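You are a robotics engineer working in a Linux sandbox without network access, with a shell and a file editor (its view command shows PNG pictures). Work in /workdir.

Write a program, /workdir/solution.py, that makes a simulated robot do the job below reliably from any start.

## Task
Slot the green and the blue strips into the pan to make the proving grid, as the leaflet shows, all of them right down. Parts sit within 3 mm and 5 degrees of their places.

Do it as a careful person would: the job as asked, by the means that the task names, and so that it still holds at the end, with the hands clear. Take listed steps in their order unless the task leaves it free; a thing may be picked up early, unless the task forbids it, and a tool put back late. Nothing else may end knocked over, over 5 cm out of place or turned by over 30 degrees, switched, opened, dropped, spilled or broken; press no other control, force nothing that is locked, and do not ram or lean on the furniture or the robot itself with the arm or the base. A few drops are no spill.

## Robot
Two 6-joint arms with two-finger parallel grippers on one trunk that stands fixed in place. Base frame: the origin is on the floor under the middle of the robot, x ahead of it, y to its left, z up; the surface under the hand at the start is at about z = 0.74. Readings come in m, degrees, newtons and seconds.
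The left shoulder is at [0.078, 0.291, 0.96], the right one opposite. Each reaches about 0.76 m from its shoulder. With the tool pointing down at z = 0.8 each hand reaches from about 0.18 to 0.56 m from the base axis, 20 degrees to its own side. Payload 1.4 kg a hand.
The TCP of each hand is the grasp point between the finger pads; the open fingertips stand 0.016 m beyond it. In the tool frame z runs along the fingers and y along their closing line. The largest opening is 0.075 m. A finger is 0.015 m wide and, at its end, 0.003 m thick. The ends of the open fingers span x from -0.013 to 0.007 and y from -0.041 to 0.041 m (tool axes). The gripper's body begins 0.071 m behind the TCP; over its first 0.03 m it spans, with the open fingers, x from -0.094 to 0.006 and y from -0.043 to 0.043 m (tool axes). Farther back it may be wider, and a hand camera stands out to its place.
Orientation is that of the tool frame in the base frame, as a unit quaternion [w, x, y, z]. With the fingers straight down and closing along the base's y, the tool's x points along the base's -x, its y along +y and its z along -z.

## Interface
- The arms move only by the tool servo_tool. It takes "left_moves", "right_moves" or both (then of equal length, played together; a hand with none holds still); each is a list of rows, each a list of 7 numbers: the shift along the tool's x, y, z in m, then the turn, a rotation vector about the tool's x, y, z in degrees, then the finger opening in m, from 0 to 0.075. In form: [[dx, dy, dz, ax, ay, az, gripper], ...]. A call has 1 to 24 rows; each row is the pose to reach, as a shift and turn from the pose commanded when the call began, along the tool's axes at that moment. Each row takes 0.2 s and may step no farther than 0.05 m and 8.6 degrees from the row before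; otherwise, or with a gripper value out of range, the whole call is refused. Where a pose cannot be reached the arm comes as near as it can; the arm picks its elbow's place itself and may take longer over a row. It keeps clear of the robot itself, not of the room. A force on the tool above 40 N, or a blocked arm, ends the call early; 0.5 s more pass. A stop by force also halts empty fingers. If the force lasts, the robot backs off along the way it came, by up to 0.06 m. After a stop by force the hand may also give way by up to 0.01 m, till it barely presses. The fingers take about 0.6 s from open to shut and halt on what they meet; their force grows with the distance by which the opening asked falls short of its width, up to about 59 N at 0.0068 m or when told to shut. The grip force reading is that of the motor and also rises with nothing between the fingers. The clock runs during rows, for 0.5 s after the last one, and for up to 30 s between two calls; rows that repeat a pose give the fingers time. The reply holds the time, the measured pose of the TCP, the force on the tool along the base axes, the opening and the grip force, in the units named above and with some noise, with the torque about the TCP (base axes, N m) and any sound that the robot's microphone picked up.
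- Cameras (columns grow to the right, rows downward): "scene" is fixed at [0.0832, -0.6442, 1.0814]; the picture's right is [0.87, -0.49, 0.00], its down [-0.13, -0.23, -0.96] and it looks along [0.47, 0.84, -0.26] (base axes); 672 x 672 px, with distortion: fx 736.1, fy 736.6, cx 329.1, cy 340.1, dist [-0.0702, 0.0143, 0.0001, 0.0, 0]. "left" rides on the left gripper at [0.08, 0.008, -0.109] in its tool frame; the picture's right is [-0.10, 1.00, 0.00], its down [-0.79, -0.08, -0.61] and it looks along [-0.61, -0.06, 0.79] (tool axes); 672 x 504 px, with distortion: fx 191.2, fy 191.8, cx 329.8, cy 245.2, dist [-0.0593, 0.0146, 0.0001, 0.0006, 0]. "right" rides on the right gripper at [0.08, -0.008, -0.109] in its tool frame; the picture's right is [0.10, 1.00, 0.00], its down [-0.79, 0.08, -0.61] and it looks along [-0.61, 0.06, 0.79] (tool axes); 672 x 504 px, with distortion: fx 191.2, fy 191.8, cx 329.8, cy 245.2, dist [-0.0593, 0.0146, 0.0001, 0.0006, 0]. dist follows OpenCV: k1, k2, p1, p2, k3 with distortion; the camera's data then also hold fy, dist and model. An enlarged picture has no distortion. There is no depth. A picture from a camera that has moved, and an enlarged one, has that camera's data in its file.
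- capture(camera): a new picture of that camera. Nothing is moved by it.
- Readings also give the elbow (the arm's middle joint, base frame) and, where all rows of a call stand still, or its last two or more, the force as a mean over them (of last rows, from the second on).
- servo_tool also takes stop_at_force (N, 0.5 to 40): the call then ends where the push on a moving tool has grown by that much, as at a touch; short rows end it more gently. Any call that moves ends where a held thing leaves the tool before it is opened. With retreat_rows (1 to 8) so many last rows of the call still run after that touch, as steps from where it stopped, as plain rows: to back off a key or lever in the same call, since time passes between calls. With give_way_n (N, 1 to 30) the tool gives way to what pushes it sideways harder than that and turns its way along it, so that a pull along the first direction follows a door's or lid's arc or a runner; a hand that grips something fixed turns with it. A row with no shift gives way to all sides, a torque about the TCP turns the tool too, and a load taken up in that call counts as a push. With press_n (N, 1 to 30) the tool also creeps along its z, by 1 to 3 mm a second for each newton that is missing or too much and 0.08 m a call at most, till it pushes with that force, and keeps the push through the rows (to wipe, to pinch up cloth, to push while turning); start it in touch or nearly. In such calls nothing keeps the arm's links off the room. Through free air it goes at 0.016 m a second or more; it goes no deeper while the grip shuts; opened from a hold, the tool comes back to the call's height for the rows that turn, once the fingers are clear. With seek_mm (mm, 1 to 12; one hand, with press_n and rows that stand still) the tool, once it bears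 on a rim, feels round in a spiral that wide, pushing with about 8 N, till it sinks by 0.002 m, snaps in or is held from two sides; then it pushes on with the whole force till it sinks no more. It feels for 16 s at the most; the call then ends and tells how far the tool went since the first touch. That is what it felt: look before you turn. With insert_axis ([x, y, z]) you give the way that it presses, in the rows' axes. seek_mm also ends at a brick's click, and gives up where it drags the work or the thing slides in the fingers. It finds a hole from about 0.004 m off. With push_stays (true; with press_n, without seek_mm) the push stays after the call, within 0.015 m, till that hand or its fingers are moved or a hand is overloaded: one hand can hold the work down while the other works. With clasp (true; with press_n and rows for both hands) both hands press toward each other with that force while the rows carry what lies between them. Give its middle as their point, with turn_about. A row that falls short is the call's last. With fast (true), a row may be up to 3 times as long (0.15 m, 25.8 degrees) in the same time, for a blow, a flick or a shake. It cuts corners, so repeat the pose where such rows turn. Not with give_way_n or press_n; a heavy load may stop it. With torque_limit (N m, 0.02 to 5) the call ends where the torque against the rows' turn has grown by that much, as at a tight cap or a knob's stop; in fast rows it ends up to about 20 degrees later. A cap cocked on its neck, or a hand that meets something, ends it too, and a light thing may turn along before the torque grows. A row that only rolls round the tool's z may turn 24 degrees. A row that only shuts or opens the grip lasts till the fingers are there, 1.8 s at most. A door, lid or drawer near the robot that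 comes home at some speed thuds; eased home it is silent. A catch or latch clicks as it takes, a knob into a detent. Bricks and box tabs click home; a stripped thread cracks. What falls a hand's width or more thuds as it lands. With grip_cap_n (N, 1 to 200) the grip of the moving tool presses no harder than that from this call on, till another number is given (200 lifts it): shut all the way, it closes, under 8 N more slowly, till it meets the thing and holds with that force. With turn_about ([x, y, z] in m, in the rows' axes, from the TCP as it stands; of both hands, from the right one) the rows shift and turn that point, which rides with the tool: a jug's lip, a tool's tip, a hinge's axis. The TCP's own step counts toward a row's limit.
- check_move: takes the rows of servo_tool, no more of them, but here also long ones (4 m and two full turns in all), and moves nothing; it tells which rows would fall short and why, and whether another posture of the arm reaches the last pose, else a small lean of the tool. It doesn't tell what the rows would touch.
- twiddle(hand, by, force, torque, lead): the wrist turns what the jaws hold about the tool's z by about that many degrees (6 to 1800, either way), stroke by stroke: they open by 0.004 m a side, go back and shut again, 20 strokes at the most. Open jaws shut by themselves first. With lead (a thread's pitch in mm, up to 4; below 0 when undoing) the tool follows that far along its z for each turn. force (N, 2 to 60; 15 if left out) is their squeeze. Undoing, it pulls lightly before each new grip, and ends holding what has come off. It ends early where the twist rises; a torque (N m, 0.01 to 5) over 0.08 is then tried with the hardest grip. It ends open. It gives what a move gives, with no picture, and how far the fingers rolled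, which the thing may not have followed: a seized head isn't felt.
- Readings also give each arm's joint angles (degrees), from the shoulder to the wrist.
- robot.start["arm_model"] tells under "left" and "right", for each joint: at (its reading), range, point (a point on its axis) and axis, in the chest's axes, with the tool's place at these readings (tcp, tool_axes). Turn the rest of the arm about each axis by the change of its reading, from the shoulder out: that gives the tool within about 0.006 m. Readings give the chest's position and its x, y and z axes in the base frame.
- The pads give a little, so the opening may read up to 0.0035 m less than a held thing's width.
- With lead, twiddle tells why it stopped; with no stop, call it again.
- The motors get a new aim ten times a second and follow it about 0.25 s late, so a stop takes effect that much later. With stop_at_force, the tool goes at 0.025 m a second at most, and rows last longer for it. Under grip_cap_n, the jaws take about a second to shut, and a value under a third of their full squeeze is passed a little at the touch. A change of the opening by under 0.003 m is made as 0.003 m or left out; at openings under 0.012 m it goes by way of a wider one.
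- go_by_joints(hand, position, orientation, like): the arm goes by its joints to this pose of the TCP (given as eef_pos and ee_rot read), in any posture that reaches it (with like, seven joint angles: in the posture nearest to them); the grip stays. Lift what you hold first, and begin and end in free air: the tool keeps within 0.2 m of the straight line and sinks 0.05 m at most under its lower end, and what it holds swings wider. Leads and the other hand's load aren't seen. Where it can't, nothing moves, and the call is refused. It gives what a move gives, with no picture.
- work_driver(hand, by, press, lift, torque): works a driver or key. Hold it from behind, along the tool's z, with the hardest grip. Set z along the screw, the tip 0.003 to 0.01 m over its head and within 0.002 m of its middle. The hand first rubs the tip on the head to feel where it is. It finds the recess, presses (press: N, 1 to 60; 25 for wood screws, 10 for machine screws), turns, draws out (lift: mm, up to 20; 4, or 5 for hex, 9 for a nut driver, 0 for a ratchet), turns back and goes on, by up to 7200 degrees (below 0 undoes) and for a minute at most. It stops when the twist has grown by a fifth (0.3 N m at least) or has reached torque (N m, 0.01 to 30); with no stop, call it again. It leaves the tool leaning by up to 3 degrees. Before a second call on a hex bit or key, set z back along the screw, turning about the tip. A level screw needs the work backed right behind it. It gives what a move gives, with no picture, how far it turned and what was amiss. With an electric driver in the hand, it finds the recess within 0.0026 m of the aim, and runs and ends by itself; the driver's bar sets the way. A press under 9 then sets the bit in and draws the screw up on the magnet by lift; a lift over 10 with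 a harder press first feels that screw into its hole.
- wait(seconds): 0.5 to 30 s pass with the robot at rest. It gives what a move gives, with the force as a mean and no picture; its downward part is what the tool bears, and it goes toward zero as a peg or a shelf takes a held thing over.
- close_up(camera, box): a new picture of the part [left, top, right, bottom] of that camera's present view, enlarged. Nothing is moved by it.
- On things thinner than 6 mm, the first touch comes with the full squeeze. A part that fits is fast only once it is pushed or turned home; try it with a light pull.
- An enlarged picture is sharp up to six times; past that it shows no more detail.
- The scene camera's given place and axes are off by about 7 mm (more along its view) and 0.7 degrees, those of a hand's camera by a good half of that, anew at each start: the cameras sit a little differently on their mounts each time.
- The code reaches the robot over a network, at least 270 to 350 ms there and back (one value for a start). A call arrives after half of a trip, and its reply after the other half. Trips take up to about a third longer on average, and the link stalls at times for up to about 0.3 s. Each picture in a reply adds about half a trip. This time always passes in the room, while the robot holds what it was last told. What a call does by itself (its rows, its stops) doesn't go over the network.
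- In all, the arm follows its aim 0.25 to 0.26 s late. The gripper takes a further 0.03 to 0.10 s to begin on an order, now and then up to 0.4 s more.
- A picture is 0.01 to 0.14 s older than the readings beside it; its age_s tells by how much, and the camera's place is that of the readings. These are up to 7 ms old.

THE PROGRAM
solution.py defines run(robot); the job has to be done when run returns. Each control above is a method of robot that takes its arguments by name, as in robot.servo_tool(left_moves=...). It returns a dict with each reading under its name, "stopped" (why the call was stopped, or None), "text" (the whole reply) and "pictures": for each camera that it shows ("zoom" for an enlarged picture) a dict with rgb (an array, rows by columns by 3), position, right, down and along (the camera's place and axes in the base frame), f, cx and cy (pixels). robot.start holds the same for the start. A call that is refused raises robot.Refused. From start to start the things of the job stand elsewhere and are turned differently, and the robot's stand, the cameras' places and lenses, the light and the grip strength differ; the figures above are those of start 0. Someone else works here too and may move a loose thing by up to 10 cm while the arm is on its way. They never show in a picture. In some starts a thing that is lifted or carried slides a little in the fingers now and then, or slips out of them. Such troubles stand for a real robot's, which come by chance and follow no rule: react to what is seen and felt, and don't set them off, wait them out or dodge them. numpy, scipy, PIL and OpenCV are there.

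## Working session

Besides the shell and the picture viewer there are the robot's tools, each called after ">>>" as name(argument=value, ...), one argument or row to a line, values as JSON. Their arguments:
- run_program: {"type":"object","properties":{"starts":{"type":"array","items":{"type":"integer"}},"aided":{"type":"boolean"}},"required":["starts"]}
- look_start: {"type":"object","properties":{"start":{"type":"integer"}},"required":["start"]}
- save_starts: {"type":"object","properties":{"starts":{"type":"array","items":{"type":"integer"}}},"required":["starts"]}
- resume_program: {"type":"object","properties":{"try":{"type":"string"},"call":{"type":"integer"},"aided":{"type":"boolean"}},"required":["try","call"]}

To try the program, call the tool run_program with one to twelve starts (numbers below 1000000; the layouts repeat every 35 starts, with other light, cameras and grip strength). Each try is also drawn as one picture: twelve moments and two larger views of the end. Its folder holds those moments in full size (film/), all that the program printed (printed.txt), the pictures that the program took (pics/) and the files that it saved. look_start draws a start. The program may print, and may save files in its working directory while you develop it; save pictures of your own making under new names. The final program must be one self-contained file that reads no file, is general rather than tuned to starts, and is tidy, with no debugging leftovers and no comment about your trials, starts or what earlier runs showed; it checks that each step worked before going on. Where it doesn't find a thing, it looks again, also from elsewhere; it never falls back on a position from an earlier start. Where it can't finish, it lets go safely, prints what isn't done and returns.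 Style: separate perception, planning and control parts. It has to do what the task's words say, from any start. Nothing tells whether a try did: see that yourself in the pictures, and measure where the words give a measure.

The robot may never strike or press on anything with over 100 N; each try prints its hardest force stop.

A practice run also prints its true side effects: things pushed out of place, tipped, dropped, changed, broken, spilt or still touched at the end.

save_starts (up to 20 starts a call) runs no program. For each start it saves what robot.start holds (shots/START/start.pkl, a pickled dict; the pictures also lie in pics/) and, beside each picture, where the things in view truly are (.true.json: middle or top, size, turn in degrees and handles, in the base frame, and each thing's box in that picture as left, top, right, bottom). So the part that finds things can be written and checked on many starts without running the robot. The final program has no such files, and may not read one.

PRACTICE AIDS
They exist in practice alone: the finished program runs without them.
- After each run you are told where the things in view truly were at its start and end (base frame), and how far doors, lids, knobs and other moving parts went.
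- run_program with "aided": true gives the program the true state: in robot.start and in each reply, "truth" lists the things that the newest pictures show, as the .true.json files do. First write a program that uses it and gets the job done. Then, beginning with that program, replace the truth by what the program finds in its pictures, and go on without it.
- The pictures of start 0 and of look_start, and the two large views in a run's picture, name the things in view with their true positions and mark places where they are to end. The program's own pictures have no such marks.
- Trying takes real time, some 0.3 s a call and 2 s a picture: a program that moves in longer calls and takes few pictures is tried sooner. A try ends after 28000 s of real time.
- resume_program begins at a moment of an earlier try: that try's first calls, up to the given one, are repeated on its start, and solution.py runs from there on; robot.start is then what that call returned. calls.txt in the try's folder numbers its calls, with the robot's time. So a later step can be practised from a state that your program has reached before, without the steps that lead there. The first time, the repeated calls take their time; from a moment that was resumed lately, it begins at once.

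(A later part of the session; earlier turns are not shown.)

```bash
cd /workdir && cat build.sh && wc -l src/*.py dev/*.py && cat src/00_head.py src/10_parts.py src/20_view.py
```

```text
#!/bin/bash
cd /workdir
if [ "$1" = final ]; then cat src/*.py > solution.py; else cat src/*.py dev/debug.py "$@" > solution.py; fi
python3 -c "import solution" && wc -l solution.py
   83 src/00_head.py
  110 src/10_parts.py
  216 src/20_view.py
   75 src/30_detect.py
  148 src/35_scene.py
   56 src/40_kin.py
  139 src/45_plan.py
  127 src/50_arm.py
  186 src/70_task.py
   24 dev/an2.py
   15 dev/an3.py
   38 dev/an4.py
   37 dev/an5.py
   24 dev/an6.py
   35 dev/an7.py
   35 dev/base0.py
   73 dev/debug.py
   20 dev/e2.py
   13 dev/e3.py
   14 dev/e4.py
   14 dev/e5.py
    8 dev/fits.py
   30 dev/geo.py
   23 dev/lib.py
   17 dev/plot.py
   17 dev/t1.py
 1577 total
"""Slot the green and then the blue strips into the pan to make the proving grid."""
import itertools

import cv2
import numpy as np
from scipy.optimize import least_squares
from scipy.spatial.transform import Rotation

MM = 1e-3
DEG = np.pi / 180
HANDS = ("left", "right")
TABLE_Z = 0.74


# ======================================================================================
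# Geometry: poses are 4 x 4 matrices, twists are (shift, rotation vector)
# ======================================================================================

def rotation(vector):
    return cv2.Rodrigues(np.asarray(vector, float))[0]


def rotation_vector(matrix):
    return Rotation.from_matrix(matrix).as_rotvec()


def frame(axes=np.eye(3), origin=(0, 0, 0)):
    pose = np.eye(4)
    pose[:3, :3], pose[:3, 3] = axes, origin
    return pose


def shift(x=0.0, y=0.0, z=0.0):
    return frame(origin=(x, y, z))


def turn(x=0.0, y=0.0, z=0.0):
    return frame(rotation((x, y, z)))


def inverse(pose):
    return frame(pose[:3, :3].T, -pose[:3, :3].T @ pose[:3, 3])


def apply(pose, points):
    return np.asarray(points) @ pose[:3, :3].T + pose[:3, 3]


def from_twist(twist):
    return frame(rotation(twist[3:]), twist[:3])


def to_twist(pose):
    return np.r_[pose[:3, 3], rotation_vector(pose[:3, :3])]


def offset(base, pose):
    """The twist that leads from base to pose, in the axes of base."""
    return to_twist(inverse(base) @ pose)


def orthonormal(axes):
    u, _, vt = np.linalg.svd(np.asarray(axes, float))
    return u @ vt


def unit(vectors):
    return vectors / (np.linalg.norm(vectors, axis=-1, keepdims=True) + 1e-12)


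def heading(pose):
    return np.arctan2(pose[1, 0], pose[0, 0])


def spread(shift_mm, turn_deg):
    """Standard deviations of a twist; each part is one number or three."""
    return np.r_[np.ones(3) * shift_mm * MM, np.ones(3) * turn_deg * DEG]


def box_corners(low, high):
    return np.array(list(itertools.product(*zip(low, high))), float)


# ======================================================================================
# The parts: origin in the middle of the underside, x along the length, z up
# ======================================================================================

PAN_HALF = np.array([116.7, 95.7]) * MM
PAN_INNER = np.array([105, 84]) * MM
PAN_RIM = 28 * MM
PAN_FLOOR = 6 * MM
SLOT_FLOOR = 7 * MM
SLOT_DEPTH = 8 * MM
SLOT_HALF = 2.5 * MM
CHAMFER = 1.5 * MM
STRIP_HEIGHT = 40 * MM
STRIP_HALF = 2 * MM
NOTCH_DEPTH = 20 * MM
HALF_LENGTH = {"green": 112.5 * MM, "blue": 91.5 * MM}
SLOTS = {"green": np.array([-42, 0, 42]) * MM, "blue": np.array([-63, -21, 21, 63]) * MM}


class Shape:
    """Sample points on a part's edges, and boxes that stand for its bulk."""

    def __init__(self, edges, boxes, spacing=3 * MM):
        rows = []
        for start, end, face_a, face_b in edges:
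            count = max(1, round(np.linalg.norm(end - start) / spacing))
            rows += [(start + (end - start) * (k + 0.5) / count, unit(end - start), face_a, face_b)
                     for k in range(count)]
        self.points, self.tangents, self.face_a, self.face_b = map(np.array, zip(*rows))
        self.boxes = np.sort(np.array(boxes, float), axis=1)
        self.corners = box_corners(self.boxes[:, 0].min(0), self.boxes[:, 1].max(0))


def notched_line(centres, level, root):
    """(x, z) corners of chamfered notches that run from z = level to z = root."""
    lip = level + np.sign(root - level) * CHAMFER
    flank = [(SLOT_HALF + CHAMFER, level), (SLOT_HALF, lip), (SLOT_HALF, root)]
    return [corner for c in centres
            for corner in [(c - x, z) for x, z in flank] + [(c + x, z) for x, z in flank[::-1]]]


def plate_edges(outline, front, back, with_back=True):
    """Edges of a plate between y = front and y = back with a clockwise (x, z) outline."""
    ring = np.array([(x, 0, z) for x, z in outline])
    across = np.array([0.0, 1, 0])
    normals = np.cross(unit(np.roll(ring, -1, 0) - ring), across)
    edges = []
    for k, (start, end) in enumerate(zip(ring, np.roll(ring, -1, 0))):
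        edges.append((start + front * across, end + front * across, normals[k], -across))
        if with_back:
            edges.append((start + back * across, end + back * across, normals[k], across))
        edges.append((start + front * across, start + back * across, normals[k], normals[k - 1]))
    return edges


def teeth(half_length, centres, y_range, z_range):
    """Boxes that fill the room between notches."""
    stops = np.sort(np.r_[-half_length, centres - SLOT_HALF, centres + SLOT_HALF, half_length])
    return [np.array([span, y_range, z_range]).T for span in stops.reshape(-1, 2)]


def strip_shape(colour):
    half, top, sides = HALF_LENGTH[colour], STRIP_HEIGHT, (-STRIP_HALF, STRIP_HALF)
    if colour == "green":
        notches, cut, solid, bevel = SLOTS["blue"], (NOTCH_DEPTH, top), (0, NOTCH_DEPTH), 2 * MM
        outline = [(-half, top), *notched_line(notches, top, NOTCH_DEPTH), (half, top),
                   (half, bevel), (half - bevel, 0), (bevel - half, 0), (-half, bevel)]
    else:
        notches, cut, solid = SLOTS["green"], (0, NOTCH_DEPTH), (NOTCH_DEPTH, top)
        outline = [(-half, top), (half, top), (half, 0),
                   *notched_line(notches, 0, NOTCH_DEPTH)[::-1], (-half, 0)]
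    boxes = teeth(half, notches, sides, cut) + [np.array([(-half, half), sides, solid]).T]
    return Shape(plate_edges(outline, *sides), boxes)


def pan_shape():
    edges, boxes = [], [[(*-PAN_HALF, 0), (*PAN_HALF, PAN_FLOOR)]]
    along, out, up = np.eye(3)
    for side in range(4):
        order = slice(None, None, -1 if side % 2 else 1)
        (half, outer), (span, inner) = PAN_HALF[order], PAN_INNER[order]
        slots, back = SLOTS["green" if side % 2 else "blue"], inner + SLOT_DEPTH
        outline = [(-span, PAN_RIM), *notched_line(slots, PAN_RIM, SLOT_FLOOR), (span, PAN_RIM),
                   (span, PAN_FLOOR), (-span, PAN_FLOOR)]
        wall = [e for e in plate_edges(outline, inner, back, with_back=False)
                if abs(e[0][0] + e[1][0]) < 1.99 * span and e[2][2] > -0.5]
        wall += [((-span, inner, PAN_FLOOR), (span, inner, PAN_FLOOR), up, -out),
                 ((span, inner, PAN_FLOOR), (span, inner, PAN_RIM), -along, -out),
                 ((-half, outer, PAN_RIM), (half, outer, PAN_RIM), up, out)]
        bulk = teeth(span + SLOT_DEPTH, slots, (inner, back), (0, PAN_RIM))
        bulk.append([(-half, back, 0), (half, outer, PAN_RIM)])
        place = turn(z=side * np.pi / 2)
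        edges += [apply(place, np.array(edge)) for edge in wall]
        boxes += [apply(place, box) for box in bulk]
    return Shape(edges, boxes)


SHAPES = {"pan": pan_shape(), "green": strip_shape("green"), "blue": strip_shape("blue")}


class Body:
    """A part of the job and where it is believed to be."""

    def __init__(self, kind, pose):
        self.kind, self.shape, self.pose = kind, SHAPES[kind], pose

    def corners(self):
        return apply(self.pose, self.shape.corners)


# ======================================================================================
# Perception: pictures, and fitting the parts' edges to them
# ======================================================================================

class View:
    """A picture with its camera. read_pose is what the robot reports, pose the best estimate."""

    def __init__(self, picture):
        axes = np.array([picture["right"], picture["down"], picture["along"]], float).T
        self.read_pose = frame(orthonormal(axes), picture["position"])
        self.pose = self.read_pose.copy()
        self.focal = np.array([picture["f"], picture.get("fy", picture["f"])])
        self.centre = np.array([picture["cx"], picture["cy"]]) - 0.5
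        self.distortion = np.asarray(picture.get("dist", np.zeros(5)), float)
        self.light = cv2.GaussianBlur(np.asarray(picture["rgb"], np.float32) ** 2, (0, 0), 0.6)
        self.rgb = np.sqrt(self.light)
        self.size = np.array(self.rgb.shape[1::-1])
        self.hidden = np.zeros(self.rgb.shape[:2], np.uint8)

    def to_pixels(self, local):
        """Pixels of points given in the camera's axes."""
        xy = np.clip(local[..., :2] / np.maximum(local[..., 2:], 1e-3), -6, 6)
        if self.distortion.any():
            k1, k2, p1, p2, _ = self.distortion
            x, y = xy[..., :1], xy[..., 1:]
            r2 = np.minimum(x * x + y * y, 6)
            xy = xy * (1 + k1 * r2 + k2 * r2 * r2 + 2 * p1 * y + 2 * p2 * x) + r2 * [p2, p1]
        return xy * self.focal + self.centre

    def project(self, points):
        return self.to_pixels(apply(inverse(self.pose), points))

    def shows(self, pixels, border=3):
        """Which pixels lie in the picture and are not covered by the robot."""
        inside = np.all((pixels >= border) & (pixels <= self.size - 1 - border), axis=-1)
        col, row = np.moveaxis(np.clip(np.rint(pixels), 0, self.size - 1).astype(int), -1, 0)
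        return inside & (self.hidden[row, col] == 0)

    def colours(self, pixels):
        return np.sqrt(cv2.remap(self.light, pixels.astype(np.float32), None, cv2.INTER_LINEAR,
                                 borderMode=cv2.BORDER_REPLICATE))

    def hide(self, points):
        """Mark the picture as covered where the convex hull of the points lies."""
        local = apply(inverse(self.pose), points)
        local = local[local[:, 2] > 0.01]
        if len(local) > 2:
            cv2.fillConvexPoly(self.hidden, cv2.convexHull(self.to_pixels(local).astype(np.int32)), 1)


def tint(rgb, colour):
    """How much the colours are those of a green or blue strip, from 0 to 1."""
    r, g, b = np.moveaxis(rgb + 8.0, -1, 0)
    if colour == "green":
        return np.clip((np.log(g / np.maximum(r, b)) - 0.10) / 0.16, 0, 1)
    return np.clip((np.minimum(np.log(b / r), 2.5 * np.log(b / g)) - 0.22) / 0.25, 0, 1)


def any_tint(rgb):
    return np.maximum(tint(rgb, "green"), tint(rgb, "blue"))


def warmth(rgb):
    """High on the wooden top, low on the metal pan."""
    return np.log((rgb[..., 0] + 8.0) / (rgb[..., 2] + 8.0))


def obstructed(eye, points, bodies, skin=0.25 * MM):
    """Which points are hidden from the eye by one of the bodies."""
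    hidden = np.zeros(len(points), bool)
    for body in bodies:
        to_body = inverse(body.pose)
        origin = apply(to_body, eye)
        reciprocal = (1 / (apply(to_body, points) - origin + 1e-12)).T[:, :, None]
        near = (body.shape.boxes[:, 0] + skin - origin).T[:, None] * reciprocal
        far = (body.shape.boxes[:, 1] - skin - origin).T[:, None] * reciprocal
        enter, leave = np.minimum(near, far).max(0), np.maximum(near, far).min(0)
        hidden |= ((enter < leave) & (enter < 1) & (leave > 0)).any(1)
    return hidden


class EdgeMatch:
    """The picture edges found within reach (pixels) of a body's visible edges."""

    CANDIDATES = 5

    def __init__(self, view, body, scene, reach):
        self.view, self.body = view, body
        shape, eye = body.shape, view.pose[:3, 3]
        to_camera = inverse(view.pose) @ body.pose
        sight = unit(apply(inverse(body.pose), eye) - shape.points)
        sees_a, sees_b = ((face * sight).sum(1) > 0 for face in (shape.face_a, shape.face_b))
        pixels = view.to_pixels(apply(to_camera, shape.points))
        keep = np.flatnonzero((sees_a | sees_b) & view.shows(pixels)
                              & (np.abs((shape.tangents * sight).sum(1)) < 0.97))
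        keep = keep[~obstructed(eye, apply(body.pose, shape.points[keep]), scene)]
        self.points, self.pixels = shape.points[keep], pixels[keep]
        self.outline = (sees_a != sees_b)[keep]

        def seen(directions):
            return view.to_pixels(apply(to_camera, self.points + 1e-4 * directions[keep])) - self.pixels

        tangents = unit(seen(shape.tangents))
        self.normals = tangents[:, ::-1] * [1, -1]
        outward = seen(shape.face_a * (sees_a != sees_b)[:, None] + shape.face_b)
        self.normals[(self.normals * outward).sum(1) < 0] *= -1
        self.found = self.merit = np.zeros((len(keep), self.CANDIDATES))
        if len(keep):
            self._search(tangents, reach)

    def _search(self, tangents, reach):
        steps = np.arange(-reach - 3, reach + 4.0)
        line = self.pixels[:, None] + steps[:, None] * self.normals[:, None]
        light = np.mean([self.view.colours(line + k * tangents[:, None]) ** 2 for k in (-1.5, 0, 1.5)], 0)
        slope = np.linalg.norm(light[:, 3:-1] - light[:, 1:-3], axis=2)
        before, here, after = slope[:, :-2], slope[:, 1:-1], slope[:, 2:]
        profile = np.sqrt(light)
        contrast = np.linalg.norm(profile[:, 4:-2] - profile[:, 2:-4], axis=2) / 2
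        merit = np.clip((contrast - 3) / (contrast + 10), 0, 1) * ((here >= before) & (here > after))
        inner, outer = profile[:, 1:-5], profile[:, 5:-1]
        if self.body.kind == "pan":
            on_rim = np.isclose(np.abs(self.points[:, :2]), PAN_HALF).any(1)[:, None]
            warming = warmth(outer) - warmth(inner)
            merit *= (1 - any_tint(inner)) * np.where(
                on_rim, np.clip(warming / 0.15, 0.15, 1).clip(any_tint(outer)),
                np.clip(1.5 - np.abs(warming) / 0.18, 0.15, 1) * (1 - any_tint(outer)))
        else:
            beyond = tint(outer, self.body.kind)
            merit *= tint(inner, self.body.kind) * np.where(self.outline[:, None], 1 - 0.6 * beyond, beyond)
        place = steps[3:-3] + np.clip(0.5 * (before - after) / np.minimum(before - 2 * here + after, -1e-6), -1, 1)
        best = np.argsort(-merit, axis=1)[:, :self.CANDIDATES]
        self.found, self.merit = np.take_along_axis(place, best, 1), np.take_along_axis(merit, best, 1)

    def misses(self, blur):
        """For each sample, the distance to its likeliest picture edge and the weight of that edge."""
        moved = ((self.view.project(apply(self.body.pose, self.points)) - self.pixels) * self.normals).sum(1)
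        miss = self.found - moved[:, None]
        weight = self.merit * np.exp(-0.5 * (miss / blur) ** 2)
        pick = np.arange(len(miss)), weight.argmax(1)
        return miss[pick], weight[pick]

    def gradients(self):
        """How the samples move along their normals with a twist of the camera and of the body."""
        to_camera = inverse(self.view.pose) @ self.body.pose
        local = apply(to_camera, self.points)
        nudged = self.view.to_pixels(local[:, None] + 1e-5 * np.eye(3)) - self.view.to_pixels(local)[:, None]
        in_camera = (nudged * self.normals[:, None]).sum(2) / 1e-5
        in_body = in_camera @ to_camera[:3, :3]
        return (-np.hstack([in_camera, np.cross(local, in_camera)]),
                np.hstack([in_body, np.cross(self.points, in_body)]))

    def hits(self):
        miss, weight = self.misses(1.5)
        return (np.abs(miss) < 1.2) & (weight > 0.04)


class Prior:
    """The belief that a thing lies at a pose, in the frame of an anchor if one is given."""

    def __init__(self, thing, pose, sigma, anchor=None):
        self.thing, self.pose, self.sigma, self.anchor = thing, pose.copy(), sigma, anchor

    def linearised(self):
        expected = self.pose if self.anchor is None else self.anchor.pose @ self.pose
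        blocks = [(self.thing, np.eye(6))]
        if self.anchor is not None:
            lever = inverse(self.thing.pose) @ self.anchor.pose
            axes = lever[:3, :3]
            blocks.append((self.anchor, -np.block([[axes, np.cross(lever[:3, 3], axes.T).T],
                                                   [np.zeros((3, 3)), axes]])))
        return blocks, -offset(expected, self.thing.pose), 1 / self.sigma ** 2


class Fit:
    """Moves the views and bodies that have a prior until the bodies' edges lie on the pictures' edges."""

    PIXEL_VARIANCE = 1.0

    def __init__(self, views, bodies, scene, priors, reaches):
        self.free = list(dict.fromkeys(prior.thing for prior in priors))
        for reach in reaches:
            self.matches = [EdgeMatch(view, body, scene, reach) for view in views for body in bodies]
            self.matches = [match for match in self.matches if len(match.points)]
            for share in (0.6, 0.5, 0.4, 0.3, 0.22):
                self._step(priors, max(reach * share, 0.8))

    def _step(self, priors, blur):
        terms = [prior.linearised() for prior in priors]
        for match in self.matches:
            miss, weight = match.misses(blur)
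            terms.append((list(zip((match.view, match.body), match.gradients())), miss,
                          weight / (self.PIXEL_VARIANCE + blur ** 2)))
        count = len(self.free)
        normal, pull = np.zeros((count, 6, count, 6)), np.zeros((count, 6))
        for blocks, miss, weight in terms:
            blocks = [(self.free.index(thing), block) for thing, block in blocks if thing in self.free]
            for i, first in blocks:
                pull[i] += first.T @ (weight * miss)
                for j, second in blocks:
                    normal[i, :, j] += (first.T * weight) @ second
        self.covariance = np.linalg.inv(normal.reshape(6 * count, -1))
        for thing, step in zip(self.free, (self.covariance @ pull.ravel()).reshape(-1, 6)):
            thing.pose = thing.pose @ from_twist(step)

    def support(self, body=None):
        """The share of the visible edge samples that lie on a picture edge."""
        return sum(m.hits().sum() for m in self.matches if body in (None, m.body)) / (self.samples(body) + 10)

    def samples(self, body=None):
        return sum(len(m.points) for m in self.matches if body in (None, m.body))

    def score(self):
        """Like support, but it counts strong and close edges for more."""
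        return sum(np.sqrt(m.misses(0.8)[1]).sum() for m in self.matches) / (self.samples() + 100)
```

```bash
cd /workdir && cat src/30_detect.py src/35_scene.py src/40_kin.py
```

```text
# ======================================================================================
# Perception: finding things without a guess
# ======================================================================================

WORK_AREA = np.array([[0.14, -0.42], [0.78, 0.48]])
FINGERTIP = np.array([5.5, 1.5, 16]) * MM


def plan_picture(view, height, cell):
    """The work area at a height as seen from above: colours, and which cells the view shows."""
    x, y = np.meshgrid(*(np.arange(low, high, cell) for low, high in WORK_AREA.T))
    pixels = view.project(np.dstack([x, y, np.full_like(x, height)]))
    return view.colours(pixels), view.shows(pixels)


def pan_guesses(view, cell=3 * MM):
    """Poses at which a pan-sized grey patch is surrounded by wood, the best first."""
    rgb, shown = plan_picture(view, TABLE_Z + PAN_RIM, cell)
    if shown.mean() < 0.05:
        return []
    greyness = np.clip((np.percentile(warmth(rgb)[shown], 65) - warmth(rgb)) / 0.15 - 1.2, -1, 1)
    evidence = (greyness * shown * (1 - any_tint(rgb))).astype(np.float32)
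    around = np.dstack(np.meshgrid(*[np.arange(-60, 61) * cell] * 2))
    ranked = []
    for yaw in np.arange(0, 180, 3) * DEG:
        beyond = (np.abs(around @ turn(z=yaw)[:2, :2]) - PAN_HALF).max(2)
        kernel = np.select([beyond < -0.02, beyond < 0, beyond < 0.02], [0.3, 1, -1])
        _, score, _, place = cv2.minMaxLoc(cv2.filter2D(evidence, -1, kernel, borderType=cv2.BORDER_CONSTANT))
        ranked.append((score, shift(*(WORK_AREA[0] + np.array(place) * cell), TABLE_Z) @ turn(z=yaw)))
    guesses = []
    for _, pose in sorted(ranked, key=lambda entry: -entry[0]):
        if all(abs(np.sin(heading(pose) - heading(other))) > 0.12 for other in guesses):
            guesses.append(pose)
    return guesses[:3] + [guesses[0] @ turn(z=np.pi / 2)]


def strip_guesses(view, colour, cell=1 * MM):
    """Upright poses at which a streak of the colour is as long as a strip."""
    middle = TABLE_Z + 0.6 * STRIP_HEIGHT
    rgb, shown = plan_picture(view, middle, cell)
    mask = cv2.morphologyEx(((tint(rgb, colour) > 0.5) & shown).astype(np.uint8), cv2.MORPH_CLOSE, np.ones((3, 3)))
    guesses = []
    for contour in cv2.findContours(mask, cv2.RETR_EXTERNAL, cv2.CHAIN_APPROX_SIMPLE)[0]:
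        centre, sides, angle = cv2.minAreaRect(contour)
        if abs(max(sides) * cell / (2 * HALF_LENGTH[colour]) - 1.05) < 0.2 and min(sides) * cell < 0.05:
            yaw = (angle + 90 * (sides[0] < sides[1])) * DEG
            guesses.append(shift(*(WORK_AREA[0] + np.array(centre) * cell), middle - STRIP_HEIGHT / 2) @ turn(z=yaw))
    return guesses


def camera_mount(views, nominal, opening):
    """The camera's pose on the tool, from where the fingertips show in views with varied backgrounds."""
    view, brightest = views[0], np.max([v.rgb.max(2) for v in views], axis=0)
    tips = np.array([(FINGERTIP + [0, opening / 2, 0]) * [1, side, 1] for side in (-1, 1)])

    def pixels(points):
        return view.to_pixels(apply(inverse(nominal), points))

    dark = brightest < 0.65 * np.percentile(brightest, 3) + 0.35 * np.median(brightest)
    dark = cv2.morphologyEx(dark.astype(np.uint8), cv2.MORPH_OPEN, np.ones((3, 3)))
    count, labels, stats, _ = cv2.connectedComponentsWithStats(dark)
    if count < 3:
        return None
    fingers = sorted(1 + np.argsort(stats[1:, cv2.CC_STAT_AREA])[-2:], key=lambda k: stats[k, cv2.CC_STAT_LEFT])
    seen = []
    for label, tip in zip(fingers, tips):
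        blob = np.argwhere(labels == label)[:, ::-1]
        reach = blob @ unit(pixels(tip) - pixels(tip - [0, 0, 0.016]))
        seen.append(blob[reach > reach.max() - 1.5].mean(0))
    result = least_squares(lambda error: (pixels(tips + error * MM) - seen).ravel(), np.zeros(3))
    if np.abs(result.fun).max() > 0.012 * view.focal[0] or np.abs(result.x).max() > 14:
        return None
    return shift(*-result.x * MM) @ nominal


# ======================================================================================
# Perception: keeping track of the pan, the strips and the hands
# ======================================================================================

ON_TABLE = np.array([1, 1, 1e-3, 1e-3, 1e-3, 1])
GOOD_SUPPORT = {"pan": 0.6, "green": 0.45, "blue": 0.4}


class Strip(Body):
    """A strip: in a slot, in a hand (holder, and its pose in the tool), or neither."""

    def __init__(self, colour, pose):
        super().__init__(colour, pose)
        self.slot = self.holder = self.in_tool = None


def narrowing(reach):
    """Search reaches in pixels, from the given one down to a tight one."""
    reach = int(np.clip(reach, 5, 40))
    return [round(reach * 0.6 ** k) for k in range(6) if reach * 0.6 ** k > 4] + [3]


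def best_fit(views, bodies, scene, priors, reach, starts, enough):
    """Fit from several starts (each a dict of poses) till one finds enough support; keep the best."""
    things = list(dict.fromkeys(prior.thing for prior in priors))
    original, best = [thing.pose for thing in things], None
    for start in starts:
        for thing, pose in zip(things, original):
            thing.pose = start.get(thing, pose)
        fit = Fit(views, bodies, scene, priors, narrowing(reach))
        if best is None or fit.score() > best[0]:
            best = fit.score(), fit, [thing.pose for thing in things]
            if fit.support() > enough:
                break
    for thing, pose in zip(things, best[2]):
        thing.pose = pose
    return best[1]


def scattered(thing, sigma, count):
    """Starts for a fit: the thing's present pose, then poses around it."""
    noise = np.random.default_rng(0).normal(size=(count - 1, 6))
    return [{}] + [{thing: thing.pose @ from_twist(row * sigma)} for row in noise]


class Scene:
    """What is known of the pan and the strips, kept up to date from the hands' cameras."""

    def __init__(self, robot, arms):
        self.robot, self.arms = robot, arms
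        self.lenses = {arm: View(robot.start["pictures"][arm.hand]) for arm in arms}
        self.pan, self.strips = None, []

    def bodies(self):
        return [self.pan] + self.strips

    def seated(self):
        return [strip for strip in self.strips if strip.slot is not None]

    def standing(self, colour=None):
        return [s for s in self.strips if s.slot is None and s.holder is None and colour in (None, s.kind)]

    def picture(self, arm, focus=None):
        """A new view from a hand, enlarged on the focus points if there are any."""
        lens = self.lenses[arm]
        lens.pose = arm.pose() @ arm.mount
        if focus is None:
            view = View(self.robot.capture(camera=arm.hand)["pictures"][arm.hand])
        else:
            pixels = np.clip(lens.project(focus), 14, lens.size - 14)
            box = np.r_[pixels.min(0) - 14, pixels.max(0) + 14].astype(int).tolist()
            view = View(self.robot.close_up(camera=arm.hand, box=box)["pictures"]["zoom"])
        view.pose = lens.pose
        for other in self.arms:
            for hull in gripper_hulls(other.pose(), other.opening(), (1 if other is arm else 4) * MM):
                view.hide(hull)
        return view

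    def find_pan(self, view, doubt):
        """Search a view for the pan; the view's pose is fitted along with it."""
        guesses = pan_guesses(view)
        if not guesses:
            return None
        pan = Body("pan", guesses[0])
        priors = [Prior(view, view.pose, doubt), Prior(pan, pan.pose, spread(300, 300) * ON_TABLE ** 2)]
        fit = best_fit([view], [pan], [pan], priors, 0.08 * view.focal[0], [{pan: g} for g in guesses], 0.8)
        return pan if fit.support() > GOOD_SUPPORT["pan"] and fit.samples() > 350 else None

    def find_strips(self, view):
        """Add the upright strips that a view shows and that are not known yet."""
        for colour in HALF_LENGTH:
            fresh = [Strip(colour, pose) for pose in strip_guesses(view, colour)
                     if all(np.linalg.norm(pose[:2, 3] - s.pose[:2, 3]) > 0.02 for s in self.strips)]
            for strip in fresh:
                sigma = spread([8, 4, 2], [1, 0.5, 3])
                fit = best_fit([view], [strip], self.bodies() + fresh, [Prior(strip, strip.pose, sigma)],
                               0.03 * view.focal[0], scattered(strip, sigma / 2, 4), 0.6)
                if fit.support() > GOOD_SUPPORT[colour]:
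                    self.strips.append(strip)

    def locate(self, arm, bodies, focus):
        """A view whose pose is fitted to parts that have not moved, or None if they are not there."""
        view = self.picture(arm, focus)
        distance = np.linalg.norm(view.pose[:3, 3] - bodies[0].pose[:3, 3])
        reach = 1.5 * view.focal[0] * (arm.doubt[0] / distance + arm.doubt[3])
        fit = best_fit([view], bodies, self.bodies(), [Prior(view, view.pose, arm.doubt)], reach,
                       scattered(view, arm.doubt, 6), 0.75)
        if fit.support(bodies[0]) < GOOD_SUPPORT[bodies[0].kind]:
            return None
        arm.seen_at(view.pose @ inverse(arm.mount))
        return view

    def measure(self, strip, views, sigma, tries=8):
        """Fit a strip to located views; true if it was found."""
        reach = max(1.5 * view.focal[0] * (sigma[:3].max() + 0.1 * sigma[3:].max())
                    / np.linalg.norm(view.pose[:3, 3] - strip.pose[:3, 3]) for view in views)
        before = strip.pose
        fit = best_fit(views, [strip], self.bodies(), [Prior(strip, strip.pose, sigma)], reach,
                       scattered(strip, sigma, tries), 0.7)
        found = fit.support() > GOOD_SUPPORT[strip.kind]
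        if not found:
            strip.pose = before
        return found


def calibrate(sightings, pan):
    """Fit both arms' joint errors and the pan's place to sightings (arm, angles, read pose, camera in the pan)."""
    arms = list(dict.fromkeys(sighting[0] for sighting in sightings))
    scale = np.r_[np.tile(np.array([0.7, 2, 2, 2, 1.5, 1.5, 0.4, 0.4, 0.4]) * DEG, len(arms)), 0.05, 0.05, 0.2]

    def unpack(values):
        values = values * scale
        errors = {arm: values[9 * k:9 * k + 6] for k, arm in enumerate(arms)}
        mounts = {arm: turn(*values[9 * k + 6:9 * k + 9]) @ arm.mount for k, arm in enumerate(arms)}
        return errors, mounts, pan.pose @ shift(*values[-3:-1]) @ turn(z=values[-1])

    def misfit(values):
        errors, mounts, pan_pose = unpack(values)
        return np.concatenate([values] + [
            offset(arm.correction(angles, errors[arm]) @ read @ mounts[arm], pan_pose @ camera) / spread(1.5, 0.3)
            for arm, angles, read, camera in sightings])

    errors, mounts, pan.pose = unpack(least_squares(misfit, np.zeros(len(scale)), loss="soft_l1", f_scale=2).x)
    for arm in arms:
        arm.joint_error, arm.mount, arm.doubt = errors[arm], mounts[arm], spread(3, 0.6)
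        arm.residue = arm.trim = np.eye(4)


# ======================================================================================
# Planning: arm kinematics
# ======================================================================================

JOINTS = [0, 1, 3, 4, 5, 6]


class Kinematics:
    """An arm's nominal chain, in the base frame and in radians."""

    def __init__(self, start, hand):
        model = start["arm_model"][hand]
        chest = frame(orthonormal(np.transpose(start["chest axes"])), start["chest position"])
        self.rest = np.array(model["at"])[JOINTS] * DEG
        self.limits = np.array(model["range"])[JOINTS].T * DEG
        self.pivots = apply(chest, np.array(model["point"])[JOINTS])
        self.axes = unit(np.array(model["axis"])[JOINTS]) @ chest[:3, :3].T
        self.tool = chest @ frame(orthonormal(np.transpose(model["tool_axes"])), model["tcp"])

    def chain(self, angles):
        """The tool's pose and the joints' pivots and axes."""
        link, pivots, axes = np.eye(4), [], []
        for pivot, axis, angle in zip(self.pivots, self.axes, angles - self.rest):
            pivots.append(apply(link, pivot))
            axes.append(link[:3, :3] @ axis)
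            spin = rotation(axis * angle)
            link = link @ frame(spin, pivot - spin @ pivot)
        return link @ self.tool, np.array(pivots), np.array(axes)

    def pose(self, angles):
        return self.chain(angles)[0]

    def solve(self, goal):
        """Joint angles for a tool pose with the elbow up, or None. The joints' limits are not applied."""
        ahead = [p[:2] - self.pivots[0, :2] for p in (self.pivots[3], goal[:3, 3])]
        swing = np.diff([np.arctan2(y, x) for x, y in ahead])[0] * np.sign(self.axes[0, 2])
        angles = np.r_[self.rest[0] + swing, np.array([30, 85, 60, 90, 0]) * DEG]
        for _ in range(30):
            pose, pivots, axes = self.chain(angles)
            error = np.r_[goal[:3, 3] - pose[:3, 3], 0.2 * rotation_vector(goal[:3, :3] @ pose[:3, :3].T)]
            if np.abs(error).max() < 1e-5:
                return angles
            jacobian = np.vstack([np.cross(axes, pose[:3, 3] - pivots).T, 0.2 * axes.T])
            step = jacobian.T @ np.linalg.solve(jacobian @ jacobian.T + 2e-5 * np.eye(6), error)
            angles = angles + step * min(1, 0.5 / np.abs(step).max())
        return None

    def slack(self, angles):
        """How far the angles keep from the joints' limits and from a stretched elbow."""
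        if angles is None:
            return -np.pi
        shoulder, elbow, wrist = self.chain(angles)[1][1:4]
        bend = np.arccos(np.clip(unit(elbow - shoulder) @ unit(wrist - elbow), -1, 1))
        return min((angles - self.limits[0]).min(), (self.limits[1] - angles).min(), (bend - 15 * DEG) / 2)
```

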